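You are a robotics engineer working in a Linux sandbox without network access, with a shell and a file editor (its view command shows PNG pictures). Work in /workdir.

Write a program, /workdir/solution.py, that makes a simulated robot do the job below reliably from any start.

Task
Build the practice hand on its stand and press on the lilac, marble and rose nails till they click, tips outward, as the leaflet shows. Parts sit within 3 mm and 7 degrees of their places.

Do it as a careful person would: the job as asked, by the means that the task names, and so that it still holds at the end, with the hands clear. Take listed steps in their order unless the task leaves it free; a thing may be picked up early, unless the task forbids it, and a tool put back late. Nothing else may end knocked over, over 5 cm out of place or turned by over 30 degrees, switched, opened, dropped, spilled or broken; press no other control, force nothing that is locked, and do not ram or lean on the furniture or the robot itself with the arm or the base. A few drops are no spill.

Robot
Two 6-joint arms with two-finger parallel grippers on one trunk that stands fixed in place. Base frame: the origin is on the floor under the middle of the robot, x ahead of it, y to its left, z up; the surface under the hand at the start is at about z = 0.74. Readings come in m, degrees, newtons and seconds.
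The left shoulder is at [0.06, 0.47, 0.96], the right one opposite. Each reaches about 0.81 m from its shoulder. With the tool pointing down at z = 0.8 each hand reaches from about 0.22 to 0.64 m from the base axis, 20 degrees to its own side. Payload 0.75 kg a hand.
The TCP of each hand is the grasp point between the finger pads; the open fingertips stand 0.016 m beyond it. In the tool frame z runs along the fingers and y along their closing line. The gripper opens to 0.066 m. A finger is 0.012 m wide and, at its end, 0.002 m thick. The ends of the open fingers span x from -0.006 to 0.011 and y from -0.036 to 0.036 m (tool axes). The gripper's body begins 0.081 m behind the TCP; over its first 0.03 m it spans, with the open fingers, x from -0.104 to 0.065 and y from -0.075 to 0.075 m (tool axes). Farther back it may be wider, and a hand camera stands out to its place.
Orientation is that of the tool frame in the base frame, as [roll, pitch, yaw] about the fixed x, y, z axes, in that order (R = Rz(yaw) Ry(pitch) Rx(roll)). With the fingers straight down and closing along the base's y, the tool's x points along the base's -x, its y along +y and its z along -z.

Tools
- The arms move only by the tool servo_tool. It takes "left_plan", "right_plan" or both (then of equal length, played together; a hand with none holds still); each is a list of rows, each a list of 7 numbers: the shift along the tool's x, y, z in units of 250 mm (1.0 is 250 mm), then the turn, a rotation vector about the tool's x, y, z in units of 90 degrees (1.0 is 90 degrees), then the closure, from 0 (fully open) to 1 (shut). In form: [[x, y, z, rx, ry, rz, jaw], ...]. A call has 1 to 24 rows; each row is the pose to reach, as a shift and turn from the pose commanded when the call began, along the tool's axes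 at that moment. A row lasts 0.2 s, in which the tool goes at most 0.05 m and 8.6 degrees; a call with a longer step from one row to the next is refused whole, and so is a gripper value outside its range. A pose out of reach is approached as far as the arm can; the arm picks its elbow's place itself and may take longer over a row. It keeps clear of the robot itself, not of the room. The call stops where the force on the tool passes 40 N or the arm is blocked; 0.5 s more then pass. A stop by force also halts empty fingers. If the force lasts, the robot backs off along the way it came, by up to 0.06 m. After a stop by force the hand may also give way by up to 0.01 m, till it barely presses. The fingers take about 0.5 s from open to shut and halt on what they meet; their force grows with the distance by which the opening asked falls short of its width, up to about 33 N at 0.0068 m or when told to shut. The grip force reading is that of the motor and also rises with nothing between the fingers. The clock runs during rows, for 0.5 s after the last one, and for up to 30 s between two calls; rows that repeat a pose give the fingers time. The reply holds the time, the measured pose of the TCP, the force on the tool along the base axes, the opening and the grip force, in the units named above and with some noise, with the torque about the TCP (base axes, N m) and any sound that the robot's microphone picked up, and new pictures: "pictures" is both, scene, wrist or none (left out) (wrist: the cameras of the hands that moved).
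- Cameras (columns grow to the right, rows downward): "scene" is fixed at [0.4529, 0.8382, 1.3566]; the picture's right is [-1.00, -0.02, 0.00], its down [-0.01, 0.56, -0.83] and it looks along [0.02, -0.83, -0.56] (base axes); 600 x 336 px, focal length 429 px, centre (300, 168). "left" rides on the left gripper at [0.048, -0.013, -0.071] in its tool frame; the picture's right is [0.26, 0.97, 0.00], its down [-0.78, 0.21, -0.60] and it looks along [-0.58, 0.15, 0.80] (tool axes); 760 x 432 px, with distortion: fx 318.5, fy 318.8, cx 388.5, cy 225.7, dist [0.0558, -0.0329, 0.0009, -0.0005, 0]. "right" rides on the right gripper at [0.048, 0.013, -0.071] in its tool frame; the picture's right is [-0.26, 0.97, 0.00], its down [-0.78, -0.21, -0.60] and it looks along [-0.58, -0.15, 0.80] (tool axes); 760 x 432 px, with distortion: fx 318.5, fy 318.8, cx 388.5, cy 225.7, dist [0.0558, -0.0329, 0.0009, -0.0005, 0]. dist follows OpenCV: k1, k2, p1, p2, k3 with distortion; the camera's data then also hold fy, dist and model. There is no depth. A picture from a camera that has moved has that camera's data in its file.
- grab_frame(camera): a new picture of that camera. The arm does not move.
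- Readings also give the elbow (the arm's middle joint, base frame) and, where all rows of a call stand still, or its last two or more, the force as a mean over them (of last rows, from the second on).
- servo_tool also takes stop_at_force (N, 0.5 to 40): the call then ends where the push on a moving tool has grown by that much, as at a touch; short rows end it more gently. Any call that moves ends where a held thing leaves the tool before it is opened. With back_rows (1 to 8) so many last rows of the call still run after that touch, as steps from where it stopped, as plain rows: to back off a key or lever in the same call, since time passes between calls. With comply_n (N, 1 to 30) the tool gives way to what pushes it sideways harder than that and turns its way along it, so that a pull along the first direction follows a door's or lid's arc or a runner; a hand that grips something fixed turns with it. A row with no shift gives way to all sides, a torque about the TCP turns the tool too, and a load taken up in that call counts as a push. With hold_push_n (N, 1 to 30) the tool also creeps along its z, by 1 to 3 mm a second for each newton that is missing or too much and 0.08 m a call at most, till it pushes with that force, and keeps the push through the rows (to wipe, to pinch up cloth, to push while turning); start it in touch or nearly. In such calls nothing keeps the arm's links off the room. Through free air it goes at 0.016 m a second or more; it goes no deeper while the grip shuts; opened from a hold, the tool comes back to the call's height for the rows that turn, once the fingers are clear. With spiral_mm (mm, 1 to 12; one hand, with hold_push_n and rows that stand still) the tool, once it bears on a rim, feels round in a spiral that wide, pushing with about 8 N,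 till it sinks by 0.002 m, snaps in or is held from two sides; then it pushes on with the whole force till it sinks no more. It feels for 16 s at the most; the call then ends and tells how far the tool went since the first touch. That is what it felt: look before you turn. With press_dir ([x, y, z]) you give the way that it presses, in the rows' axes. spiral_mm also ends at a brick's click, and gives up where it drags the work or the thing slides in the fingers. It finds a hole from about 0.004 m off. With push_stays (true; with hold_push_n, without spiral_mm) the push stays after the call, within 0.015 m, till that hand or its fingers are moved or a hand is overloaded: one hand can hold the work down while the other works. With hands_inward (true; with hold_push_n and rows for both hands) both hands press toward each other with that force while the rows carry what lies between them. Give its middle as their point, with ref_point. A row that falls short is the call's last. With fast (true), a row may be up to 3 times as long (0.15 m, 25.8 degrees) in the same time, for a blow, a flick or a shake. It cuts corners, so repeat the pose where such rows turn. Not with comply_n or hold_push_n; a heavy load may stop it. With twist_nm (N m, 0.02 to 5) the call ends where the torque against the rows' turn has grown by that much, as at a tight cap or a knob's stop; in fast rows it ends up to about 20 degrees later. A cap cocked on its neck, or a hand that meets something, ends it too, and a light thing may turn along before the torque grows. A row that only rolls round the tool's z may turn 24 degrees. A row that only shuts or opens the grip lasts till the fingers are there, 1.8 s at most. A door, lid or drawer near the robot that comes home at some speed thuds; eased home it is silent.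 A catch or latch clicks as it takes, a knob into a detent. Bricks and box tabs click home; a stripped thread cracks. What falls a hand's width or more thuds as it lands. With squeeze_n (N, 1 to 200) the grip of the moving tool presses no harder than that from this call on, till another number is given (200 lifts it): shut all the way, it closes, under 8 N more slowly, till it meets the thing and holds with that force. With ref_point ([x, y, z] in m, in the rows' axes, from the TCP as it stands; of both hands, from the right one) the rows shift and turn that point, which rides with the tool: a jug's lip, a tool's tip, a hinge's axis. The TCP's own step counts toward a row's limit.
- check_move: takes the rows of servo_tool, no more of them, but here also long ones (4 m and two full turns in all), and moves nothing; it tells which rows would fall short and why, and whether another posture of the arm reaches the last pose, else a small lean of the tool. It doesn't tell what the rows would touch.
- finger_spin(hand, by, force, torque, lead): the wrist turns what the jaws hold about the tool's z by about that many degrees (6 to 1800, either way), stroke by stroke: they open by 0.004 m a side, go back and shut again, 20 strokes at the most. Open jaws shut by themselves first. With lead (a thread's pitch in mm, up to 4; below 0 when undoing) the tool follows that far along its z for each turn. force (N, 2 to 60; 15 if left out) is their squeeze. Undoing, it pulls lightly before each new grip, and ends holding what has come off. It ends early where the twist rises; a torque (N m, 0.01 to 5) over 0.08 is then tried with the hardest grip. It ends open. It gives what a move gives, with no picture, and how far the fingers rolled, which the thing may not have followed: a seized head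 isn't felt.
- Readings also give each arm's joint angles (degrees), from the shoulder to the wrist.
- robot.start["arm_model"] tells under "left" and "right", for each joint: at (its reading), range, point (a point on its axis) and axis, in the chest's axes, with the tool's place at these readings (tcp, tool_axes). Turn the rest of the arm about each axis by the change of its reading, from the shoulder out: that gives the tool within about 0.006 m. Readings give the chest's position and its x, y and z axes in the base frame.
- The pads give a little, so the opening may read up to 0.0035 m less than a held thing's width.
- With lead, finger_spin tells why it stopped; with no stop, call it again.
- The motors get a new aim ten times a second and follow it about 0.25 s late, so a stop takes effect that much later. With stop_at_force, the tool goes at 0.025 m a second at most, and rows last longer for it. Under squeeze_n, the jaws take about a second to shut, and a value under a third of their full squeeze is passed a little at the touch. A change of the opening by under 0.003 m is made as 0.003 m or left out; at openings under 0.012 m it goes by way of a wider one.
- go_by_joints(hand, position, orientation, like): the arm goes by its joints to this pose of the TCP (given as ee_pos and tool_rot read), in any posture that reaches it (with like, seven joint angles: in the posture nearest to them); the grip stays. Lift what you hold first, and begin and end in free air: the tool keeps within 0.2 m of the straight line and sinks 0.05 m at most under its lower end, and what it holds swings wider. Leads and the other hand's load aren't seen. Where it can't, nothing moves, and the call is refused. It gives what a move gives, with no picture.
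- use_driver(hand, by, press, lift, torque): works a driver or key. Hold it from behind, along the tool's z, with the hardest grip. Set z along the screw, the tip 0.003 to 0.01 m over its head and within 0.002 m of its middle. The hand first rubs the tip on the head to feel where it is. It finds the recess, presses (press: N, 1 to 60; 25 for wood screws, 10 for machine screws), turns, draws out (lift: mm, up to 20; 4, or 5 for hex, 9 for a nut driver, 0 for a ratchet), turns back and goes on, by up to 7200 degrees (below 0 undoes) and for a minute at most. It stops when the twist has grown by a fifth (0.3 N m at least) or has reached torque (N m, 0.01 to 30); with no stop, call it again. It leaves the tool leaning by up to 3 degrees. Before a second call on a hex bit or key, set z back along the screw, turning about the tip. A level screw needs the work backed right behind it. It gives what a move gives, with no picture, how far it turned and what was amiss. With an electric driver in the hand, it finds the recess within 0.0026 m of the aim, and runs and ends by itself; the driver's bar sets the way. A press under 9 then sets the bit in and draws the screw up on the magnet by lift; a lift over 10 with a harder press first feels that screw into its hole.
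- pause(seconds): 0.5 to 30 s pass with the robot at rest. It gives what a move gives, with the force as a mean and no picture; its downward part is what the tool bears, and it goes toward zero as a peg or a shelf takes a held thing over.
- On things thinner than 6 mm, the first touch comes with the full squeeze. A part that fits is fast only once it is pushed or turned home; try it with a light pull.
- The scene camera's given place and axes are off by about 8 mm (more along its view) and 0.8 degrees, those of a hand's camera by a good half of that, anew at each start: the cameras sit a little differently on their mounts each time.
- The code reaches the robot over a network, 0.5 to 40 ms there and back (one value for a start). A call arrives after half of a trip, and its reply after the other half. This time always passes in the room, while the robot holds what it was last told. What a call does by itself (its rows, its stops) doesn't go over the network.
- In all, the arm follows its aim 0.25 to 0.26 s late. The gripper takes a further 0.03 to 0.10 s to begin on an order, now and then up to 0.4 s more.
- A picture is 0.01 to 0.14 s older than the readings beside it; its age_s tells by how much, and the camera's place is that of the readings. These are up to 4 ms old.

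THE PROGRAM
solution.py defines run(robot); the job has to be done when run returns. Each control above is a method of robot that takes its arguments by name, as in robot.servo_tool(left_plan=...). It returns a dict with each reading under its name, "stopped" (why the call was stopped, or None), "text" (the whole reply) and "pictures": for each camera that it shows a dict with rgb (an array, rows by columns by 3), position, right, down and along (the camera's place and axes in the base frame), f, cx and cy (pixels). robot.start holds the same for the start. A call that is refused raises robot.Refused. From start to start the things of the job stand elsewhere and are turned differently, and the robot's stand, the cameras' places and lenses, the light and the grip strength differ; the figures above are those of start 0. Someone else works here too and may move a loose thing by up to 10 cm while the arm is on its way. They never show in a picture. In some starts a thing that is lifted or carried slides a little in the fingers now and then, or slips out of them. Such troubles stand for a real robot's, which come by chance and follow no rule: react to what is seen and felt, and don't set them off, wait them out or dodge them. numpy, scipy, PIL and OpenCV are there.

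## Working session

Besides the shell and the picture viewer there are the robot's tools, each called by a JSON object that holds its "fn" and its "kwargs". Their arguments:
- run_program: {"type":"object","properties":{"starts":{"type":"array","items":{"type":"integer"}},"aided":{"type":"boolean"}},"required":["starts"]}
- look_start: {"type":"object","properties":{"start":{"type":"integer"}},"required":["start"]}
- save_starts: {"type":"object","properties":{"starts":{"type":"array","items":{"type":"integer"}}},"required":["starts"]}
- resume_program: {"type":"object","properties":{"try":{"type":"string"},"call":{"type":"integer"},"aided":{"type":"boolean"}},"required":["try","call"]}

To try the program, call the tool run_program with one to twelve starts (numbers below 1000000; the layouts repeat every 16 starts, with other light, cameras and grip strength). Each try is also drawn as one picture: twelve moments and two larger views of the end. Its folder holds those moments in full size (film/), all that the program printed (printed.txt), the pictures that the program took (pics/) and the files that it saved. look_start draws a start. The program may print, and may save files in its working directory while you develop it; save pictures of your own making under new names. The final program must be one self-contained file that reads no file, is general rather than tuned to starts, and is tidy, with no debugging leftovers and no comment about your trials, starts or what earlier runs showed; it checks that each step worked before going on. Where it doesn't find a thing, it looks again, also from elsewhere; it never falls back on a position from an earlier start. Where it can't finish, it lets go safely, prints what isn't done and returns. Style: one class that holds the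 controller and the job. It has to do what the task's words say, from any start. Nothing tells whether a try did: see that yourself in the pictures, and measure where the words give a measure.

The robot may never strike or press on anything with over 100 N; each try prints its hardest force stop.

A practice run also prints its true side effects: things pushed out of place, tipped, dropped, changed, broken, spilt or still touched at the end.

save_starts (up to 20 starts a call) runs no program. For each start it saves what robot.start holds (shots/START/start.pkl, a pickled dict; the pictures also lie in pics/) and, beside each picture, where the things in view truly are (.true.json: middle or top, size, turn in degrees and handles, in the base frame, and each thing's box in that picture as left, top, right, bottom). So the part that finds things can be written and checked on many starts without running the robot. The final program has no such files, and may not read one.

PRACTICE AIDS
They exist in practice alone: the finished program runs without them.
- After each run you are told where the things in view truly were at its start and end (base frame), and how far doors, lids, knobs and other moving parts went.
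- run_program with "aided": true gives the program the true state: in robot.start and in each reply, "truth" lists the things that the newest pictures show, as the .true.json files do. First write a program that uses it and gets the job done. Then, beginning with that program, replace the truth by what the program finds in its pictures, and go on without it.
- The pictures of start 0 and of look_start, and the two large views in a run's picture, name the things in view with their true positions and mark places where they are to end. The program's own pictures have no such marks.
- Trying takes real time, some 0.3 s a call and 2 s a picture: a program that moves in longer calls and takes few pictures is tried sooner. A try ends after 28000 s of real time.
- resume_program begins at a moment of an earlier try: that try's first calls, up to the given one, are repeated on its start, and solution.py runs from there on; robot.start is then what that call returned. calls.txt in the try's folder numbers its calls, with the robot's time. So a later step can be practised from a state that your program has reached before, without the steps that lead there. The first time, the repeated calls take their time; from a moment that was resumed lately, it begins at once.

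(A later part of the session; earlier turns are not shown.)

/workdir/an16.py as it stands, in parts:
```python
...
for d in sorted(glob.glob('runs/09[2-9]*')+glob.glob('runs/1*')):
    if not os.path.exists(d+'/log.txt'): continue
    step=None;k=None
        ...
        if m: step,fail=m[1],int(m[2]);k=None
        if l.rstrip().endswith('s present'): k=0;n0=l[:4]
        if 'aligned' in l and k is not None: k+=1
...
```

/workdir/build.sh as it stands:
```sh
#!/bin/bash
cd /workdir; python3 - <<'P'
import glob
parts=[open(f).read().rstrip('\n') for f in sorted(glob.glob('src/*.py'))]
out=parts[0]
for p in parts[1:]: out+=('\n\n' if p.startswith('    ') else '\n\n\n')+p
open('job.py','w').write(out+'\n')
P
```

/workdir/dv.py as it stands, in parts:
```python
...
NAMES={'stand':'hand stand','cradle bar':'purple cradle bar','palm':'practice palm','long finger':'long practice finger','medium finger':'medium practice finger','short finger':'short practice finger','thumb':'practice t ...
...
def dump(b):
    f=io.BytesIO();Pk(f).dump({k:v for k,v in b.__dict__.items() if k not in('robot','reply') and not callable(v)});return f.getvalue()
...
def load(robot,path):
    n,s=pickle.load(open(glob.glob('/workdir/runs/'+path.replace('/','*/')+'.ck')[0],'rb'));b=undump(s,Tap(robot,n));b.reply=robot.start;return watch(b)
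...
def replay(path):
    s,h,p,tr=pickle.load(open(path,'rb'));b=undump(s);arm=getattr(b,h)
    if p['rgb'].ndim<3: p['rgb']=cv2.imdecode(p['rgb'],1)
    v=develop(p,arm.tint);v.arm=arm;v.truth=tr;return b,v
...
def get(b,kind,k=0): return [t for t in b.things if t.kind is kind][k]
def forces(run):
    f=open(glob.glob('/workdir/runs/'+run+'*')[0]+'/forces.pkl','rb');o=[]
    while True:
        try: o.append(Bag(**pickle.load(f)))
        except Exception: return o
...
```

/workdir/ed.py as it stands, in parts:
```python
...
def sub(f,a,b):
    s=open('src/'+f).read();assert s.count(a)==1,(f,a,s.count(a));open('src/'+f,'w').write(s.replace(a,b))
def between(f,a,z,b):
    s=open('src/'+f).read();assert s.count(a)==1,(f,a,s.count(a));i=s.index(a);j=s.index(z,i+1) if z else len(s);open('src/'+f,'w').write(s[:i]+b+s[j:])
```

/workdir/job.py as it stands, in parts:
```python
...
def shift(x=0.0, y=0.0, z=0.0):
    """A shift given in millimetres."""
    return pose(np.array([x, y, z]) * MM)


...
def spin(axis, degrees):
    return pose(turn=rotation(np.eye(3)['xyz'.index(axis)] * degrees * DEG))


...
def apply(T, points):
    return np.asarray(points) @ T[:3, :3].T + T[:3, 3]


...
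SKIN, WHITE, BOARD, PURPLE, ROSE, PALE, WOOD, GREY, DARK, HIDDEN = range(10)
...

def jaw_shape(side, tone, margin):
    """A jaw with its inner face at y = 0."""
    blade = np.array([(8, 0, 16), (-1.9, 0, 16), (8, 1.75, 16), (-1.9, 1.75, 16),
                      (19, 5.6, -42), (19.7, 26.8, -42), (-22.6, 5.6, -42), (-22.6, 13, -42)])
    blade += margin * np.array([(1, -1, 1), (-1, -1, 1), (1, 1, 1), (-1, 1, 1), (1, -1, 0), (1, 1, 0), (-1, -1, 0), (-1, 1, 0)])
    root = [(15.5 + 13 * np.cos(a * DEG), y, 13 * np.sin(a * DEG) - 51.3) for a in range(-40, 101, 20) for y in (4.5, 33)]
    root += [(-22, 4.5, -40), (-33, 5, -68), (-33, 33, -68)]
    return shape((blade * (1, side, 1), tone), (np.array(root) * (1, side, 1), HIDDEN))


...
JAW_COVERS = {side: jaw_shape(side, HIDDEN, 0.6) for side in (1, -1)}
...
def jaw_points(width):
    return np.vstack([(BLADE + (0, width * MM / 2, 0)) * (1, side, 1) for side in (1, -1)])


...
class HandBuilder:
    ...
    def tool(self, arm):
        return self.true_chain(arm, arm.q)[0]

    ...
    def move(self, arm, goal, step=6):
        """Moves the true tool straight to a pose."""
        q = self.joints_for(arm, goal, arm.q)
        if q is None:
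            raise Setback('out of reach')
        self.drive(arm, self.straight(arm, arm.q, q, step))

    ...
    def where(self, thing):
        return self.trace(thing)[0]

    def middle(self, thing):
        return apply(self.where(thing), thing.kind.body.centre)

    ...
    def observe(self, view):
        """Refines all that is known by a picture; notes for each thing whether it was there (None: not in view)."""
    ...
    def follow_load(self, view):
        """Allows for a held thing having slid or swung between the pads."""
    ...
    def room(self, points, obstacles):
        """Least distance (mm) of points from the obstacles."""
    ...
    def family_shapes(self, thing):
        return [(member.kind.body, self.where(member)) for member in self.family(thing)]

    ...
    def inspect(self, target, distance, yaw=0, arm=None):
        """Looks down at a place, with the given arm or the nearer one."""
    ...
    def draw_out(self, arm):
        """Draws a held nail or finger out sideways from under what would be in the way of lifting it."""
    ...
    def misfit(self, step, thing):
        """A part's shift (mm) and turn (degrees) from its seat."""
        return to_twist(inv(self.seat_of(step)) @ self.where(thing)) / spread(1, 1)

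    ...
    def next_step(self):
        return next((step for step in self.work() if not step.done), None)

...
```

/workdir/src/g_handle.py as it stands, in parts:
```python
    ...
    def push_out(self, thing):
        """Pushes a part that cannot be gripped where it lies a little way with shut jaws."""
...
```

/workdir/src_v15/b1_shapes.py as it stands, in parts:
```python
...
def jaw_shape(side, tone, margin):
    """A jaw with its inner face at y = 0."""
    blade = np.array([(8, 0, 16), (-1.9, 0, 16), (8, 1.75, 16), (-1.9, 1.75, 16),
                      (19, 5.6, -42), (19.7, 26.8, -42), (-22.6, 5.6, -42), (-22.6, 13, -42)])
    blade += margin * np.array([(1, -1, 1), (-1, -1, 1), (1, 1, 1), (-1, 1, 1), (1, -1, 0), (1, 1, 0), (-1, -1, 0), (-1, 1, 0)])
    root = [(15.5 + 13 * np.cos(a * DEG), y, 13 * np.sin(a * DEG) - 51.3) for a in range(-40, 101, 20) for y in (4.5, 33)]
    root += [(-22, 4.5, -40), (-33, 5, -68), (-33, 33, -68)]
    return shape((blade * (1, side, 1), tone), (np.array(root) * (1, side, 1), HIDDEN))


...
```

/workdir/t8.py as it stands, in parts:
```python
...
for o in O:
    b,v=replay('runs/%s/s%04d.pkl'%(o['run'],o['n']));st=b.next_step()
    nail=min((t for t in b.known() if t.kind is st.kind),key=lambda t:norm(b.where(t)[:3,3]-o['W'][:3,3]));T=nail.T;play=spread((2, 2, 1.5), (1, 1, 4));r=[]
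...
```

View /workdir/v/a.png

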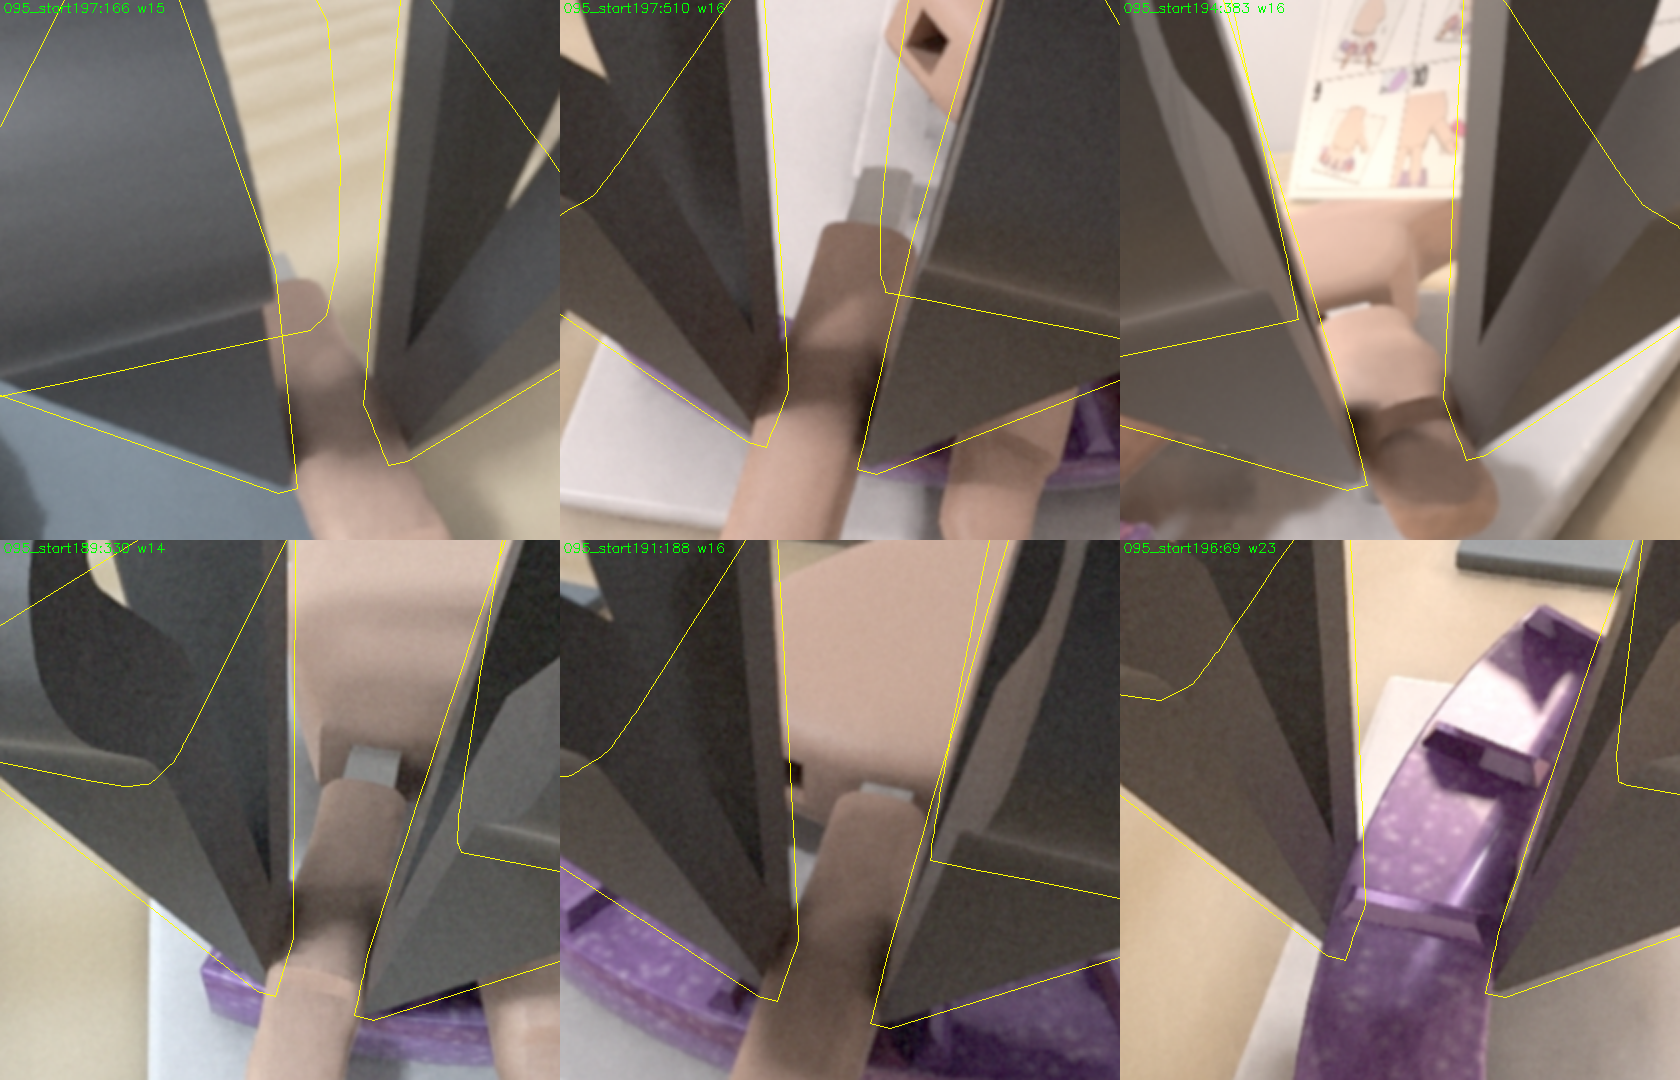

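```bash
cd /workdir && cat > t11.py <<'P'
from dv import *
import job,inspect
src=inspect.getsource(job.jaw_shape)
def covers(y):
    ns=dict(vars(job));exec(src.replace('(4.5, 33)','(%g, 33)'%y).replace('(-22, 4.5,','(-22, %g,'%min(y,5.6)),ns)
    for s in (1,-1): job.JAW_COVERS[s]=ns['jaw_shape'](s,HIDDEN,0.6)
F=[('095_start197',n) for n in (168,170,179,181,190,200,218,231,244)]
for y in 4.5,6.5,8:
    covers(y);o=[]
    for r,n in F:
        b,v=replay('runs/%s/s%04d.pkl'%(r,n));t=v.arm.load
        for k in range(2): b.follow_load(v);b.observe(v)
        tr=min([x for x in v.truth if x['name']==NAMES[t.kind.name]],key=lambda x:norm(b.middle(t)-x['centre']))
        o.append('%.1f/%d(%.2f)'%(b.misfit(b.next_step(),t)[3],tr['tilt'],t.hit))
    print(y,' '.join(o))
P
python3 t11.py
```

```text
4.5 -1.9/1(0.81) -1.1/3(0.80) 1.0/6(0.81) -0.5/6(0.81) -0.0/6(0.82) 4.1/11(0.81) 0.1/7(0.81) -0.9/5(0.81) 0.0/6(0.82)
6.5 0.7/1(0.80) 1.1/3(0.80) 1.3/6(0.78) 0.1/6(0.79) 1.3/6(0.79) 4.0/11(0.77) 0.8/7(0.76) 2.5/5(0.78) 1.5/6(0.78)
8 1.2/1(0.79) 2.7/3(0.78) 5.8/6(0.78) 5.1/6(0.78) 5.6/6(0.79) 9.6/11(0.78) 6.1/7(0.80) 4.9/5(0.79) 6.6/6(0.78)
```

```bash
cd /workdir && cat > t12.py <<'P'
from dv import *
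import job,inspect
src=inspect.getsource(job.jaw_shape)
def covers(y):
    ns=dict(vars(job));exec(src.replace('(4.5, 33)','(%g, 33)'%y).replace('(-22, 4.5,','(-22, %g,'%min(y,5.6)),ns)
    return {s:ns['jaw_shape'](s,HIDDEN,0.6) for s in (1,-1)}
C={y:covers(y) for y in (4.5,8)}
rows=[];part=int(sys.argv[1])
for d in sorted(glob.glob('runs/09[345]*'))[part::2]:
    L=open(d+'/log.txt').read().splitlines();ns=[]
    for i,l in enumerate(L):
        if l.endswith('s present'):
            k=[int(x[:4]) for x in L[i+1:i+4] if '  look' in x]
            ns+=k[2:3]
    for n in ns:
        o=[]
        for y in C:
            job.JAW_COVERS.update(C[y]);b,v=replay(d+'/s%04d.pkl'%n);t=v.arm.load
            if t is None or b.stand.T is None: break
            b.follow_load(v);b.observe(v);st=b.next_step()
            tr=[x for x in v.truth if x['name']==NAMES.get(t.kind.name,t.kind.name)]
            tr=min(tr,key=lambda x:norm(b.middle(t)-x['centre']))['tilt'] if tr else -1
            o.append((b.misfit(st,t),t.hit,t.shown,np.degrees(np.arccos(b.where(t)[2,2]))-tr))
        else: rows.append((d[5:],n,t.kind.group,o))
pickle.dump(rows,open('cov%d.pkl'%part,'wb'))
P
(python3 t12.py 0 & python3 t12.py 1; wait) 2>&1 | tail -3; python3 - <<'P'
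import pickle,numpy as np
np.set_printoptions(precision=1,suppress=True)
R=pickle.load(open('/workdir/cov0.pkl','rb'))+pickle.load(open('/workdir/cov1.pkl','rb'))
for g in 'cradle','palm','finger','nail':
    A=[r for r in R if r[2]==g]
    print(g,len(A),[('hit %.3f shown %.2f tilt err rms %.2f'%(np.mean([r[3][k][1] for r in A]),np.mean([r[3][k][2] for r in A]),np.sqrt(np.mean([r[3][k][3]**2 for r in A])))) for k in (0,1)])
    for r in sorted(A,key=lambda r:-np.abs(r[3][0][0]-r[3][1][0]).max())[:6]: print('   ',r[0],r[1],r[3][1][0]-r[3][0][0],'hit %.2f %.2f tilt err %.1f %.1f'%(r[3][0][1],r[3][1][1],r[3][0][3],r[3][1][3]))
P
```

```text
cradle 39 ['hit 0.799 shown 0.50 tilt err rms 1.40', 'hit 0.798 shown 0.50 tilt err rms 1.40']
    094_start179 48 [ 0.4 -0.  -0.  -0.  -0.1  0.2] hit 0.84 0.81 tilt err -0.8 -0.7
    094_start173 70 [-0.1  0.   0.1 -0.  -0.1 -0.1] hit 0.78 0.78 tilt err -1.2 -1.1
    093_start171 72 [-0.  0.  0.  0. -0. -0.] hit 0.79 0.79 tilt err 0.3 0.4
    095_start191 47 [-0.  0.  0. -0. -0.  0.] hit 0.81 0.81 tilt err -2.6 -2.6
    093_start165 46 [-0.  0.  0.  0.  0.  0.] hit 0.79 0.79 tilt err -0.5 -0.5
    093_start172 146 [-0. -0. -0.  0.  0. -0.] hit 0.80 0.80 tilt err -2.6 -2.6
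palm 37 ['hit 0.856 shown 0.28 tilt err rms 1.35', 'hit 0.854 shown 0.28 tilt err rms 1.34']
    093_start169 110 [-0.1 -0.8  2.5 -2.3 -0.2 -0.1] hit 0.85 0.85 tilt err 0.3 0.4
    095_start185 110 [ 0.  -0.   0.1 -0.   0.3  0.1] hit 0.87 0.87 tilt err -0.9 -0.6
    095_start187 111 [-0.2 -0.1  0.2 -0.2  0.2 -0.1] hit 0.86 0.86 tilt err -1.4 -1.2
    094_start180 164 [-0.1 -0.   0.  -0.1 -0.2 -0.1] hit 0.87 0.87 tilt err -0.5 -0.5
    093_start150 110 [-0.1 -0.   0.1 -0.1 -0.1 -0.1] hit 0.88 0.87 tilt err -0.5 -0.5
    095_start189 112 [-0.1  0.  -0.   0.  -0.1 -0.1] hit 0.87 0.85 tilt err -0.6 -0.6
finger 185 ['hit 0.813 shown 0.62 tilt err rms 1.03', 'hit 0.813 shown 0.64 tilt err rms 0.84']
    095_start197 233 [-1.   0.4  4.8  6.2  0.   1.3] hit 0.80 0.79 tilt err -6.0 0.0
    094_start179 303 [ 0.4  0.3  2.5  3.8  0.4 -0.7] hit 0.82 0.81 tilt err -2.3 0.1
    094_start173 314 [ 0.2  0.4  1.9  3.5  0.3 -0.8] hit 0.80 0.80 tilt err -2.6 0.4
    095_start197 170 [-0.5  0.6  2.3  3.  -0.1  0.7] hit 0.81 0.79 tilt err -2.2 0.0
    094_start179 235 [ 0.3  0.3  1.6  2.4 -0.2 -0.5] hit 0.85 0.84 tilt err -2.7 -0.8
    093_start171 190 [-0.1  0.4  1.2  1.6 -0.   0.2] hit 0.82 0.82 tilt err -0.4 0.0
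nail 179 ['hit 0.780 shown 0.54 tilt err rms 2.27', 'hit 0.780 shown 0.54 tilt err rms 2.27']
    094_start179 682 [-0.2  0.3 -0.  -1.8  0.2 -0.4] hit 0.52 0.61 tilt err -2.4 -0.9
    095_start190 469 [ 0.  -0.  -0.1  0.2 -0.   0. ] hit 0.84 0.84 tilt err -1.4 -1.5
    093_start204 373 [ 0.1  0.1 -0.  -0.   0.  -0. ] hit 0.74 0.74 tilt err 0.0 0.0
    094_start179 504 [ 0.   0.1 -0.  -0.1  0.1 -0.1] hit 0.81 0.81 tilt err -2.2 -2.2
    094_start173 673 [-0.   0.  -0.1  0.  -0.1 -0.1] hit 0.75 0.75 tilt err -0.4 -0.4
    093_start171 552 [ 0.   0.   0.  -0.1  0.  -0. ] hit 0.77 0.77 tilt err -1.2 -1.2
```

```bash
cd /workdir && python3 - <<'P'
from ed import *
sub('b1_shapes.py','for y in (4.5, 33)]','for y in (8, 33)]')
sub('b1_shapes.py','(-22, 4.5, -40)','(-22, 5.6, -40)')
P
./build.sh; cat > t13.py <<'P'
from dv import *
import time
# draw_out on the finger that lay under the index finger, and on ordinary fingers
for r,n in ('095_start197',508),('095_start197',166),('095_start189',None):
    if n is None: n=int([l[:4] for l in open('runs/%s/log.txt'%r) if l.rstrip().endswith('s present')][3])+2
    b,v=replay('runs/%s/s%04d.pkl'%(r,n));arm=v.arm
    c=[c for c in forces(r) if c.n<n and 'grasp' in c.who][-1];arm.q=c.q
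    b.move=lambda arm,goal,step:print('  slide',(goal-b.tool(arm))[:3,3]*1e3)
    t=time.time();print(r,n,arm.load.kind.name,b.middle(arm.load)*1e3);b.draw_out(arm);print('  %.1fs'%(time.time()-t))
P
python3 t13.py; rm -rf runs/092*; cp -r src src_v16; cp devrun.py solution.py
```

```text
095_start197 508 medium finger [413.7 -11.9 753.6]
  slide [ 0. -8.  2.]
  0.4s
095_start197 166 medium finger [ 397.5 -265.3  754.3]
  0.0s
095_start189 192 medium finger [ 504.4 -234.2  754.3]
  0.0s
```

```bash
cd /workdir && python3 - <<'P'
from ed import *
between('g_handle.py','    def draw_out(self, arm):','    def push_out(self, thing):','''    def draw_out(self, arm):
        """Draws a held nail or finger out sideways from under what would be in the way of lifting it."""
        T, thing, body = self.tool(arm), arm.load, arm.load.kind.body
        obstacles, work = self.obstacles(thing), self.family_shapes(self.stand)
        points = apply(T, np.vstack([apply(thing.T, np.vstack([body.points, body.edges.mean(1)])), jaw_points(arm.width)]))

        def cost(slide):
            way = [apply(at, points) for at in (shift(*slide / 2, 3), *(shift(*slide, mm) for mm in range(3, 40, 6)))]
            rooms = [self.room(at, work) - 4 for at in way[1:]]
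            if slide.any() or thing.kind.group == 'nail':
                rooms += [self.room(at, obstacles) for at in way]
            return norm(slide) / 12 - min(0, *rooms)

        if cost(np.zeros(2)) > 0.7:
            slide = min((mm * spin('z', yaw)[:2, 0] for mm in (0, 8, 16, 24, 36, 50) for yaw in range(0, 360, 30)), key=cost)
            self.move(arm, shift(*slide, 2) @ T, 4)

''')
P
./build.sh; python3 t13.py; rm -rf src_v16; cp -r src src_v16
```

```text
095_start197 508 medium finger [413.7 -11.9 753.6]
  slide [ -8.  -13.9   2. ]
  0.8s
095_start197 166 medium finger [ 397.5 -265.3  754.3]
  0.0s
095_start189 192 medium finger [ 504.4 -234.2  754.3]
  0.0s
```

{"fn": "run_program", "kwargs": {"starts": [197,196,195,198,199,200,201,202,203,205,206,207], "aided": true}}

```text
start 197: the program ran to its end; ended at 1771 s after 831 calls; force stops 0; side effects: none; picture: runs/096_start197/film.png
truly, at the start (base frame, m): hand stand middle [0.472, 0.053, 0.759], turned -84.0 degrees; purple cradle bar middle [0.317, 0.277, 0.756], turned -96.0 degrees; practice palm middle [0.453, 0.287, 0.758], turned 58.0 degrees; long practice finger middle [0.398, -0.089, 0.754], turned -88.0 degrees; practice thumb middle [0.532, -0.146, 0.749], turned 133.0 degrees; medium practice finger middle [0.437, -0.17, 0.754], turned -90.0 degrees; short practice finger middle [0.445, -0.21, 0.754], turned -90.0 degrees; medium practice finger middle [0.396, -0.266, 0.754], turned -113.0 degrees; marble nail middle [0.322, -0.09, 0.76], turned -90.0 degrees; lilac nail middle [0.322, -0.13, 0.76], turned -90.0 degrees; rose nail middle [0.322, -0.17, 0.76], turned -90.0 degrees; marble nail middle [0.322, -0.21, 0.76], turned -90.0 degrees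; lilac nail middle [0.322, -0.25, 0.76], turned -90.0 degrees; finger board middle [0.395, -0.17, 0.749], turned -90.0 degrees; palm board middle [0.394, 0.268, 0.743], turned -96.0 degrees
truly, at the end (base frame, m): hand stand middle [0.47, 0.056, 0.759], turned -86.0 degrees; purple cradle bar middle [0.404, 0.061, 0.76], turned -86.0 degrees; practice palm middle [0.497, 0.062, 0.776], turned -86.0 degrees; long practice finger middle [0.4, 0.046, 0.775], turned -79.0 degrees; practice thumb middle [0.472, 0.004, 0.775], turned -33.0 degrees; medium practice finger middle [0.404, 0.075, 0.775], turned -92.0 degrees; short practice finger middle [0.416, 0.101, 0.775], turned -108.0 degrees; medium practice finger middle [0.413, 0.021, 0.775], turned -67.0 degrees; marble nail middle [0.354, 0.038, 0.78], turned -78.0 degrees; lilac nail middle [0.375, 0.005, 0.78], turned -65.0 degrees; rose nail middle [0.454, -0.024, 0.78], turned -32.0 degrees; marble nail middle [0.362, 0.076, 0.78], turned -91.0 degrees; lilac nail middle [0.384, 0.112, 0.781], turned -106.0 degrees; palm board middle [0.394, 0.268, 0.743], turned -96.0 degrees; finger board middle [0.395, -0.17, 0.749], turned -90.0 degrees
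little nail: the lilac nail is not where it was
The hand is built and all five nails have clicked.

start 196: the program ran to its end; ended at 2079 s after 984 calls; force stops 1, the hardest at 40 N; side effects: none; picture: runs/096_start196/film.png
truly, at the start (base frame, m): hand stand middle [0.533, 0.052, 0.759], turned -87.0 degrees; purple cradle bar middle [0.383, 0.266, 0.754], turned 125.0 degrees; practice palm middle [0.591, 0.284, 0.758], turned 144.0 degrees; long practice finger middle [0.501, -0.07, 0.754], turned -90.0 degrees; practice thumb middle [0.546, -0.13, 0.755], turned -90.0 degrees; medium practice finger middle [0.627, -0.169, 0.749], turned 83.0 degrees; short practice finger middle [0.545, -0.21, 0.754], turned -90.0 degrees; medium practice finger middle [0.54, -0.302, 0.748], turned -118.0 degrees; marble nail middle [0.422, -0.09, 0.76], turned -90.0 degrees; lilac nail middle [0.422, -0.13, 0.76], turned -90.0 degrees; rose nail middle [0.422, -0.17, 0.76], turned -90.0 degrees; marble nail middle [0.422, -0.21, 0.76], turned -90.0 degrees; lilac nail middle [0.422, -0.25, 0.76], turned -90.0 degrees; finger board middle [0.495, -0.17, 0.749], turned -90.0 degrees; palm board middle [0.511, 0.281, 0.743], turned -87.0 degrees
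truly, at the end (base frame, m): hand stand middle [0.508, 0.057, 0.759], turned -87.0 degrees; purple cradle bar middle [0.442, 0.063, 0.76], turned -86.0 degrees; practice palm middle [0.535, 0.063, 0.776], turned -86.0 degrees; long practice finger middle [0.438, 0.048, 0.775], turned -80.0 degrees; practice thumb middle [0.509, 0.005, 0.775], turned -35.0 degrees; medium practice finger middle [0.442, 0.076, 0.775], turned -92.0 degrees; short practice finger middle [0.455, 0.102, 0.775], turned -108.0 degrees; medium practice finger middle [0.452, 0.023, 0.775], turned -66.0 degrees; marble nail middle [0.392, 0.04, 0.78], turned -78.0 degrees; lilac nail middle [0.414, 0.006, 0.78], turned -69.0 degrees; rose nail middle [0.49, -0.022, 0.78], turned -34.0 degrees; marble nail middle [0.4, 0.078, 0.78], turned -91.0 degrees; lilac nail middle [0.423, 0.113, 0.781], turned -104.0 degrees; palm board middle [0.511, 0.281, 0.743], turned -87.0 degrees; finger board middle [0.495, -0.17, 0.749], turned -90.0 degrees
cradle bar: the cradle bar did not go in
ring finger: the medium finger is not where it was
ring nail: the right hand was stopped
The hand is built and all five nails have clicked.

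start 195: the program ran to its end; ended at 1798 s after 875 calls; force stops 0; side effects: none; picture: runs/096_start195/film.png
truly, at the start (base frame, m): hand stand middle [0.476, 0.068, 0.759], turned -87.0 degrees; purple cradle bar middle [0.286, 0.204, 0.754], turned 105.0 degrees; practice palm middle [0.493, 0.277, 0.758], turned -16.0 degrees; long practice finger middle [0.432, -0.09, 0.754], turned -90.0 degrees; practice thumb middle [0.446, -0.13, 0.755], turned -90.0 degrees; medium practice finger middle [0.437, -0.17, 0.754], turned -90.0 degrees; short practice finger middle [0.449, -0.211, 0.754], turned 77.0 degrees; medium practice finger middle [0.433, -0.299, 0.749], turned -53.0 degrees; marble nail middle [0.322, -0.09, 0.76], turned -90.0 degrees; lilac nail middle [0.322, -0.13, 0.76], turned -90.0 degrees; rose nail middle [0.322, -0.17, 0.76], turned -90.0 degrees; marble nail middle [0.322, -0.21, 0.76], turned -90.0 degrees; lilac nail middle [0.322, -0.25, 0.76], turned -90.0 degrees; finger board middle [0.395, -0.17, 0.749], turned -90.0 degrees; palm board middle [0.41, 0.275, 0.743], turned -90.0 degrees; leaflet middle [0.708, 0.04, 0.873], turned -91.0 degrees
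truly, at the end (base frame, m): hand stand middle [0.477, 0.068, 0.759], turned -87.0 degrees; purple cradle bar middle [0.411, 0.075, 0.76], turned -87.0 degrees; practice palm middle [0.504, 0.074, 0.776], turned -86.0 degrees; long practice finger middle [0.407, 0.06, 0.775], turned -80.0 degrees; practice thumb middle [0.478, 0.016, 0.775], turned -34.0 degrees; medium practice finger middle [0.42, 0.033, 0.775], turned -67.0 degrees; short practice finger middle [0.422, 0.114, 0.775], turned -107.0 degrees; medium practice finger middle [0.41, 0.088, 0.775], turned -93.0 degrees; marble nail middle [0.361, 0.052, 0.78], turned -80.0 degrees; lilac nail middle [0.381, 0.017, 0.78], turned -66.0 degrees; rose nail middle [0.46, -0.011, 0.78], turned -33.0 degrees; marble nail middle [0.368, 0.09, 0.78], turned -93.0 degrees; lilac nail middle [0.39, 0.124, 0.781], turned -108.0 degrees; palm board middle [0.41, 0.275, 0.743], turned -90.0 degrees; finger board middle [0.395, -0.17, 0.749], turned -90.0 degrees
cradle bar: the stand is not where it was
cradle bar: the stand is not where it was
palm: the palm slipped out
The hand is built and all five nails have clicked.

start 198: the program ran to its end; ended at 1424 s after 709 calls; force stops 0; side effects: none; picture: runs/096_start198/film.png
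truly, at the start (base frame, m): hand stand middle [0.487, 0.004, 0.759], turned -88.0 degrees; purple cradle bar middle [0.325, 0.189, 0.755], turned 63.0 degrees; practice palm middle [0.485, 0.228, 0.758], turned 16.0 degrees; long practice finger middle [0.482, -0.14, 0.754], turned -90.0 degrees; practice thumb middle [0.496, -0.18, 0.755], turned -90.0 degrees; medium practice finger middle [0.487, -0.22, 0.754], turned -90.0 degrees; short practice finger middle [0.495, -0.26, 0.754], turned -90.0 degrees; medium practice finger middle [0.457, -0.32, 0.754], turned -88.0 degrees; marble nail middle [0.372, -0.14, 0.76], turned -90.0 degrees; lilac nail middle [0.372, -0.18, 0.76], turned -90.0 degrees; rose nail middle [0.372, -0.22, 0.76], turned -90.0 degrees; marble nail middle [0.372, -0.26, 0.76], turned -90.0 degrees; lilac nail middle [0.372, -0.3, 0.76], turned -90.0 degrees; palm board middle [0.449, 0.218, 0.743], turned -90.0 degrees; finger board middle [0.445, -0.22, 0.749], turned -90.0 degrees
truly, at the end (base frame, m): hand stand middle [0.461, 0.028, 0.759], turned -87.0 degrees; purple cradle bar middle [0.395, 0.034, 0.76], turned -87.0 degrees; practice palm middle [0.488, 0.034, 0.776], turned -87.0 degrees; long practice finger middle [0.392, 0.019, 0.775], turned -80.0 degrees; practice thumb middle [0.461, -0.024, 0.775], turned -35.0 degrees; medium practice finger middle [0.404, -0.006, 0.775], turned -67.0 degrees; short practice finger middle [0.407, 0.073, 0.775], turned -107.0 degrees; medium practice finger middle [0.395, 0.049, 0.775], turned -95.0 degrees; marble nail middle [0.346, 0.011, 0.78], turned -81.0 degrees; lilac nail middle [0.366, -0.023, 0.78], turned -66.0 degrees; rose nail middle [0.442, -0.051, 0.78],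 turned -34.0 degrees; marble nail middle [0.353, 0.053, 0.78], turned -93.0 degrees; lilac nail middle [0.375, 0.083, 0.781], turned -106.0 degrees; palm board middle [0.449, 0.218, 0.743], turned -90.0 degrees; finger board middle [0.445, -0.22, 0.749], turned -90.0 degrees
The hand is built and all five nails have clicked.

start 199: the program ran to its end; ended at 1614 s after 770 calls; force stops 0; side effects: none; picture: runs/096_start199/film.png
truly, at the start (base frame, m): hand stand middle [0.456, 0.076, 0.759], turned -84.0 degrees; purple cradle bar middle [0.347, 0.28, 0.756], turned -87.0 degrees; practice palm middle [0.491, 0.284, 0.758], turned -37.0 degrees; long practice finger middle [0.364, -0.12, 0.754], turned 173.0 degrees; practice thumb middle [0.499, -0.067, 0.754], turned 107.0 degrees; medium practice finger middle [0.437, -0.17, 0.754], turned -90.0 degrees; short practice finger middle [0.445, -0.21, 0.754], turned -90.0 degrees; medium practice finger middle [0.434, -0.31, 0.75], turned -162.0 degrees; marble nail middle [0.322, -0.09, 0.76], turned -90.0 degrees; lilac nail middle [0.322, -0.13, 0.76], turned -90.0 degrees; rose nail middle [0.322, -0.17, 0.76], turned -90.0 degrees; marble nail middle [0.322, -0.21, 0.76], turned -90.0 degrees; lilac nail middle [0.322, -0.25, 0.76], turned -90.0 degrees; finger board middle [0.395, -0.17, 0.749], turned -90.0 degrees; palm board middle [0.425, 0.283, 0.743], turned -87.0 degrees
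truly, at the end (base frame, m): hand stand middle [0.456, 0.076, 0.759], turned -84.0 degrees; purple cradle bar middle [0.39, 0.08, 0.76], turned -85.0 degrees; practice palm middle [0.483, 0.084, 0.776], turned -84.0 degrees; long practice finger middle [0.387, 0.066, 0.775], turned -79.0 degrees; practice thumb middle [0.458, 0.025, 0.775], turned -33.0 degrees; medium practice finger middle [0.388, 0.095, 0.775], turned -92.0 degrees; short practice finger middle [0.401, 0.12, 0.775], turned -105.0 degrees; medium practice finger middle [0.4, 0.039, 0.775], turned -64.0 degrees; marble nail middle [0.341, 0.056, 0.78], turned -78.0 degrees; lilac nail middle [0.362, 0.021, 0.78], turned -64.0 degrees; rose nail middle [0.44, -0.003, 0.78], turned -34.0 degrees; marble nail middle [0.346, 0.096, 0.78], turned -91.0 degrees; lilac nail middle [0.368, 0.129, 0.781], turned -105.0 degrees; palm board middle [0.425, 0.283, 0.743], turned -87.0 degrees; finger board middle [0.395, -0.17, 0.749], turned -90.0 degrees
The hand is built and all five nails have clicked.

start 200: the program ran to its end; ended at 1435 s after 724 calls; force stops 0; side effects: none; picture: runs/096_start200/film.png
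truly, at the start (base frame, m): hand stand middle [0.479, 0.049, 0.759], turned -87.0 degrees; purple cradle bar middle [0.317, 0.262, 0.756], turned 88.0 degrees; practice palm middle [0.465, 0.234, 0.758], turned 90.0 degrees; long practice finger middle [0.535, -0.165, 0.748], turned -146.0 degrees; practice thumb middle [0.446, -0.13, 0.755], turned -90.0 degrees; medium practice finger middle [0.437, -0.17, 0.754], turned -90.0 degrees; short practice finger middle [0.445, -0.21, 0.754], turned -90.0 degrees; medium practice finger middle [0.411, -0.292, 0.752], turned 49.0 degrees; marble nail middle [0.322, -0.09, 0.76], turned -90.0 degrees; lilac nail middle [0.322, -0.13, 0.76], turned -90.0 degrees; rose nail middle [0.322, -0.17, 0.76], turned -90.0 degrees; marble nail middle [0.322, -0.21, 0.76], turned -90.0 degrees; lilac nail middle [0.322, -0.25, 0.76], turned -90.0 degrees; palm board middle [0.428, 0.248, 0.743], turned -89.0 degrees; finger board middle [0.395, -0.17, 0.749], turned -90.0 degrees; leaflet middle [0.728, 0.132, 0.873], turned -87.0 degrees
truly, at the end (base frame, m): hand stand middle [0.479, 0.05, 0.759], turned -87.0 degrees; purple cradle bar middle [0.413, 0.055, 0.76], turned -87.0 degrees; practice palm middle [0.506, 0.056, 0.776], turned -87.0 degrees; long practice finger middle [0.409, 0.042, 0.775], turned -81.0 degrees; practice thumb middle [0.478, -0.002, 0.775], turned -36.0 degrees; medium practice finger middle [0.412, 0.071, 0.775], turned -95.0 degrees; short practice finger middle [0.424, 0.095, 0.775], turned -107.0 degrees; medium practice finger middle [0.421, 0.015, 0.775], turned -66.0 degrees; marble nail middle [0.362, 0.035, 0.78], turned -79.0 degrees; lilac nail middle [0.383, -0.002, 0.78], turned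 -61.0 degrees; rose nail middle [0.459, -0.029, 0.78], turned -33.0 degrees; marble nail middle [0.37, 0.074, 0.78], turned -94.0 degrees; lilac nail middle [0.392, 0.105, 0.781], turned -108.0 degrees; palm board middle [0.428, 0.248, 0.743], turned -89.0 degrees; finger board middle [0.395, -0.17, 0.749], turned -90.0 degrees
The hand is built and all five nails have clicked.

start 201: the program ran to its end; ended at 1592 s after 803 calls; force stops 0; side effects: none; picture: runs/096_start201/film.png
truly, at the start (base frame, m): hand stand middle [0.499, 0.011, 0.759], turned -82.0 degrees; purple cradle bar middle [0.334, 0.222, 0.756], turned -131.0 degrees; practice palm middle [0.502, 0.222, 0.758], turned 3.0 degrees; long practice finger middle [0.482, -0.14, 0.754], turned -90.0 degrees; practice thumb middle [0.496, -0.18, 0.755], turned -90.0 degrees; medium practice finger middle [0.58, -0.246, 0.748], turned 31.0 degrees; short practice finger middle [0.495, -0.26, 0.754], turned -90.0 degrees; medium practice finger middle [0.487, -0.3, 0.754], turned -90.0 degrees; marble nail middle [0.372, -0.14, 0.76], turned -90.0 degrees; lilac nail middle [0.372, -0.18, 0.76], turned -90.0 degrees; rose nail middle [0.372, -0.22, 0.76], turned -90.0 degrees; marble nail middle [0.372, -0.26, 0.76], turned -90.0 degrees; lilac nail middle [0.372, -0.3, 0.76], turned -90.0 degrees; palm board middle [0.425, 0.225, 0.743], turned -97.0 degrees; finger board middle [0.445, -0.22, 0.749], turned -90.0 degrees; leaflet middle [0.752, 0.053, 0.873], turned -96.0 degrees
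truly, at the end (base frame, m): hand stand middle [0.459, 0.034, 0.759], turned -79.0 degrees; purple cradle bar middle [0.392, 0.032, 0.76], turned -79.0 degrees; practice palm middle [0.485, 0.043, 0.776], turned -79.0 degrees; long practice finger middle [0.392, 0.015, 0.775], turned -71.0 degrees; practice thumb middle [0.468, -0.018, 0.775], turned -25.0 degrees; medium practice finger middle [0.39, 0.045, 0.775], turned -86.0 degrees; short practice finger middle [0.4, 0.072, 0.775], turned -101.0 degrees; medium practice finger middle [0.407, -0.009, 0.775], turned -59.0 degrees; marble nail middle [0.347, 0.0, 0.78], turned -72.0 degrees; lilac nail middle [0.371, -0.031, 0.78], turned -61.0 degrees; rose nail middle [0.454, -0.048, 0.78], turned -22.0 degrees; marble nail middle [0.348, 0.042, 0.78], turned -88.0 degrees; lilac nail middle [0.367, 0.078, 0.781], turned -101.0 degrees; palm board middle [0.423, 0.228, 0.743], turned -96.0 degrees; finger board middle [0.445, -0.22, 0.749], turned -90.0 degrees
The hand is built and all five nails have clicked.

start 202: the program ran to its end; ended at 1718 s after 832 calls; force stops 0; side effects: none; picture: runs/096_start202/film.png
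truly, at the start (base frame, m): hand stand middle [0.443, 0.072, 0.759], turned -90.0 degrees; purple cradle bar middle [0.283, 0.195, 0.754], turned 81.0 degrees; practice palm middle [0.467, 0.245, 0.758], turned 2.0 degrees; long practice finger middle [0.409, -0.076, 0.754], turned -110.0 degrees; practice thumb middle [0.446, -0.13, 0.755], turned -90.0 degrees; medium practice finger middle [0.44, -0.172, 0.754], turned 93.0 degrees; short practice finger middle [0.445, -0.21, 0.754], turned -90.0 degrees; medium practice finger middle [0.437, -0.25, 0.754], turned -90.0 degrees; marble nail middle [0.322, -0.09, 0.76], turned -90.0 degrees; lilac nail middle [0.322, -0.13, 0.76], turned -90.0 degrees; rose nail middle [0.322, -0.17, 0.76], turned -90.0 degrees; marble nail middle [0.322, -0.21, 0.76], turned -90.0 degrees; lilac nail middle [0.322, -0.25, 0.76], turned -90.0 degrees; finger board middle [0.395, -0.17, 0.749], turned -90.0 degrees; palm board middle [0.41, 0.275, 0.743], turned -90.0 degrees
truly, at the end (base frame, m): hand stand middle [0.443, 0.072, 0.759], turned -90.0 degrees; purple cradle bar middle [0.378, 0.082, 0.76], turned -90.0 degrees; practice palm middle [0.471, 0.076, 0.776], turned -90.0 degrees; long practice finger middle [0.372, 0.068, 0.775], turned -84.0 degrees; practice thumb middle [0.44, 0.02, 0.775], turned -40.0 degrees; medium practice finger middle [0.384, 0.039, 0.775], turned -68.0 degrees; short practice finger middle [0.393, 0.12, 0.775], turned -110.0 degrees; medium practice finger middle [0.378, 0.095, 0.775], turned -96.0 degrees; marble nail middle [0.326, 0.063, 0.78], turned -84.0 degrees; lilac nail middle [0.345, 0.023, 0.78], turned -70.0 degrees; rose nail middle [0.419, -0.005, 0.78], turned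 -39.0 degrees; marble nail middle [0.337, 0.1, 0.78], turned -98.0 degrees; lilac nail middle [0.361, 0.132, 0.781], turned -109.0 degrees; palm board middle [0.41, 0.275, 0.743], turned -90.0 degrees; finger board middle [0.395, -0.17, 0.749], turned -90.0 degrees
The hand is built and all five nails have clicked.

start 203: the program ran to its end; ended at 1727 s after 835 calls; force stops 0; side effects: none; picture: runs/096_start203/film.png
truly, at the start (base frame, m): hand stand middle [0.519, 0.012, 0.759], turned -95.0 degrees; purple cradle bar middle [0.327, 0.221, 0.756], turned 72.0 degrees; practice palm middle [0.487, 0.257, 0.758], turned 125.0 degrees; long practice finger middle [0.583, -0.231, 0.748], turned -30.0 degrees; practice thumb middle [0.473, -0.125, 0.755], turned -72.0 degrees; medium practice finger middle [0.487, -0.22, 0.754], turned -90.0 degrees; short practice finger middle [0.495, -0.26, 0.754], turned -90.0 degrees; medium practice finger middle [0.461, -0.34, 0.751], turned -125.0 degrees; marble nail middle [0.372, -0.14, 0.76], turned -90.0 degrees; lilac nail middle [0.372, -0.18, 0.76], turned -90.0 degrees; rose nail middle [0.372, -0.22, 0.76], turned -90.0 degrees; marble nail middle [0.372, -0.26, 0.76], turned -90.0 degrees; lilac nail middle [0.372, -0.3, 0.76], turned -90.0 degrees; finger board middle [0.445, -0.22, 0.749], turned -90.0 degrees; palm board middle [0.413, 0.238, 0.743], turned -81.0 degrees
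truly, at the end (base frame, m): hand stand middle [0.463, 0.038, 0.759], turned -96.0 degrees; purple cradle bar middle [0.399, 0.055, 0.76], turned -96.0 degrees; practice palm middle [0.491, 0.04, 0.776], turned -96.0 degrees; long practice finger middle [0.393, 0.042, 0.775], turned -90.0 degrees; practice thumb middle [0.455, -0.012, 0.775], turned -46.0 degrees; medium practice finger middle [0.402, 0.014, 0.775], turned -76.0 degrees; short practice finger middle [0.418, 0.092, 0.775], turned -117.0 degrees; medium practice finger middle [0.401, 0.069, 0.775], turned -102.0 degrees; marble nail middle [0.346, 0.041, 0.78], turned -89.0 degrees; lilac nail middle [0.361, 0.004, 0.78], turned -74.0 degrees; rose nail middle [0.431, -0.035, 0.78], turned -45.0 degrees; marble nail middle [0.36, 0.078, 0.78], turned -102.0 degrees; lilac nail middle [0.388, 0.107, 0.781], turned -117.0 degrees; palm board middle [0.413, 0.238, 0.743], turned -81.0 degrees; finger board middle [0.445, -0.22, 0.749], turned -90.0 degrees
little nail: the little nail does not sit in its place
little nail: the lilac nail is not where it was
The hand is built and all five nails have clicked.

start 205: the program ran to its end; ended at 1762 s after 864 calls; force stops 0; side effects: none; picture: runs/096_start205/film.png
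truly, at the start (base frame, m): hand stand middle [0.488, 0.0, 0.759], turned -94.0 degrees; purple cradle bar middle [0.349, 0.245, 0.756], turned -165.0 degrees; practice palm middle [0.516, 0.219, 0.758], turned 4.0 degrees; long practice finger middle [0.482, -0.14, 0.754], turned -90.0 degrees; practice thumb middle [0.496, -0.18, 0.755], turned -90.0 degrees; medium practice finger middle [0.444, -0.234, 0.754], turned -118.0 degrees; short practice finger middle [0.581, -0.29, 0.748], turned 37.0 degrees; medium practice finger middle [0.467, -0.316, 0.754], turned -96.0 degrees; marble nail middle [0.372, -0.14, 0.76], turned -90.0 degrees; lilac nail middle [0.372, -0.18, 0.76], turned -90.0 degrees; rose nail middle [0.372, -0.22, 0.76], turned -90.0 degrees; marble nail middle [0.372, -0.26, 0.76], turned -90.0 degrees; lilac nail middle [0.372, -0.3, 0.76], turned -90.0 degrees; finger board middle [0.445, -0.22, 0.749], turned -90.0 degrees; palm board middle [0.465, 0.251, 0.743], turned -88.0 degrees
truly, at the end (base frame, m): hand stand middle [0.476, 0.023, 0.759], turned -101.0 degrees; purple cradle bar middle [0.413, 0.045, 0.76], turned -101.0 degrees; practice palm middle [0.504, 0.022, 0.776], turned -101.0 degrees; long practice finger middle [0.406, 0.032, 0.775], turned -94.0 degrees; practice thumb middle [0.463, -0.027, 0.775], turned -50.0 degrees; medium practice finger middle [0.412, 0.004, 0.775], turned -81.0 degrees; short practice finger middle [0.435, 0.08, 0.775], turned -121.0 degrees; medium practice finger middle [0.416, 0.059, 0.775], turned -108.0 degrees; marble nail middle [0.359, 0.035, 0.78], turned -92.0 degrees; lilac nail middle [0.371, -0.003, 0.78], turned -81.0 degrees; rose nail middle [0.438, -0.048, 0.78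], turned -51.0 degrees; marble nail middle [0.376, 0.072, 0.78], turned -107.0 degrees; lilac nail middle [0.406, 0.098, 0.781], turned -121.0 degrees; finger board middle [0.445, -0.22, 0.749], turned -90.0 degrees; palm board middle [0.465, 0.251, 0.743], turned -88.0 degrees
cradle bar: the stand is not where it was
The hand is built and all five nails have clicked.

start 206: the program ran to its end; ended at 1559 s after 776 calls; force stops 0; side effects: none; picture: runs/096_start206/film.png
truly, at the start (base frame, m): hand stand middle [0.509, 0.003, 0.759], turned -85.0 degrees; purple cradle bar middle [0.326, 0.15, 0.755], turned 72.0 degrees; practice palm middle [0.484, 0.202, 0.758], turned -149.0 degrees; long practice finger middle [0.482, -0.14, 0.754], turned -90.0 degrees; practice thumb middle [0.447, -0.2, 0.755], turned -126.0 degrees; medium practice finger middle [0.58, -0.19, 0.748], turned 178.0 degrees; short practice finger middle [0.495, -0.26, 0.754], turned -90.0 degrees; medium practice finger middle [0.487, -0.3, 0.754], turned -90.0 degrees; marble nail middle [0.372, -0.14, 0.76], turned -90.0 degrees; lilac nail middle [0.372, -0.18, 0.76], turned -90.0 degrees; rose nail middle [0.372, -0.22, 0.76], turned -90.0 degrees; marble nail middle [0.372, -0.26, 0.76], turned -90.0 degrees; lilac nail middle [0.372, -0.3, 0.76], turned -90.0 degrees; finger board middle [0.445, -0.22, 0.749], turned -90.0 degrees; palm board middle [0.438, 0.224, 0.743], turned -105.0 degrees
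truly, at the end (base frame, m): hand stand middle [0.467, 0.028, 0.759], turned -83.0 degrees; purple cradle bar middle [0.4, 0.029, 0.76], turned -83.0 degrees; practice palm middle [0.494, 0.035, 0.776], turned -83.0 degrees; long practice finger middle [0.398, 0.015, 0.775], turned -77.0 degrees; practice thumb middle [0.471, -0.024, 0.775], turned -31.0 degrees; medium practice finger middle [0.399, 0.044, 0.775], turned -91.0 degrees; short practice finger middle [0.41, 0.069, 0.775], turned -104.0 degrees; medium practice finger middle [0.413, -0.011, 0.775], turned -63.0 degrees; marble nail middle [0.352, 0.004, 0.78], turned -77.0 degrees; lilac nail middle [0.376, -0.03, 0.78], turned -63.0 degrees; rose nail middle [0.454, -0.053, 0.78], turned -31.0 degrees; marble nail middle [0.357, 0.045, 0.78], turned -90.0 degrees; lilac nail middle [0.377, 0.077, 0.781], turned -104.0 degrees; palm board middle [0.435, 0.23, 0.743], turned -104.0 degrees; finger board middle [0.445, -0.22, 0.749], turned -90.0 degrees
The hand is built and all five nails have clicked.

start 207: the program ran to its end; ended at 2102 s after 996 calls; force stops 0; side effects: none; picture: runs/096_start207/film.png
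truly, at the start (base frame, m): hand stand middle [0.479, 0.081, 0.759], turned -93.0 degrees; purple cradle bar middle [0.37, 0.303, 0.756], turned -90.0 degrees; practice palm middle [0.482, 0.302, 0.758], turned -90.0 degrees; long practice finger middle [0.482, -0.09, 0.754], turned -90.0 degrees; practice thumb middle [0.496, -0.13, 0.755], turned -90.0 degrees; medium practice finger middle [0.487, -0.17, 0.754], turned -90.0 degrees; short practice finger middle [0.588, -0.223, 0.748], turned -57.0 degrees; medium practice finger middle [0.487, -0.25, 0.754], turned -90.0 degrees; marble nail middle [0.372, -0.09, 0.76], turned -90.0 degrees; lilac nail middle [0.372, -0.13, 0.76], turned -90.0 degrees; rose nail middle [0.372, -0.17, 0.76], turned -90.0 degrees; marble nail middle [0.372, -0.21, 0.76], turned -90.0 degrees; lilac nail middle [0.372, -0.25, 0.76], turned -90.0 degrees; finger board middle [0.445, -0.17, 0.749], turned -90.0 degrees; palm board middle [0.448, 0.302, 0.743], turned -90.0 degrees
truly, at the end (base frame, m): hand stand middle [0.483, 0.085, 0.759], turned -92.0 degrees; purple cradle bar middle [0.418, 0.098, 0.76], turned -92.0 degrees; practice palm middle [0.511, 0.089, 0.776], turned -92.0 degrees; long practice finger middle [0.413, 0.083, 0.775], turned -85.0 degrees; practice thumb middle [0.478, 0.032, 0.775], turned -39.0 degrees; medium practice finger middle [0.423, 0.054, 0.775], turned -70.0 degrees; short practice finger middle [0.434, 0.136, 0.775], turned -115.0 degrees; medium practice finger middle [0.419, 0.113, 0.775], turned -101.0 degrees; marble nail middle [0.366, 0.079, 0.78], turned -84.0 degrees; lilac nail middle [0.383, 0.04, 0.78], turned -71.0 degrees; rose nail middle [0.457, 0.006, 0.78], turned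 -43.0 degrees; marble nail middle [0.377, 0.12, 0.78], turned -101.0 degrees; lilac nail middle [0.403, 0.15, 0.781], turned -113.0 degrees; palm board middle [0.448, 0.302, 0.743], turned -90.0 degrees; finger board middle [0.445, -0.17, 0.749], turned -90.0 degrees
little finger: the short finger is not where it was
thumb: the thumb did not go in
little nail: the little nail does not sit in its place
little nail: the lilac nail is not where it was
The hand is built and all five nails have clicked.
```

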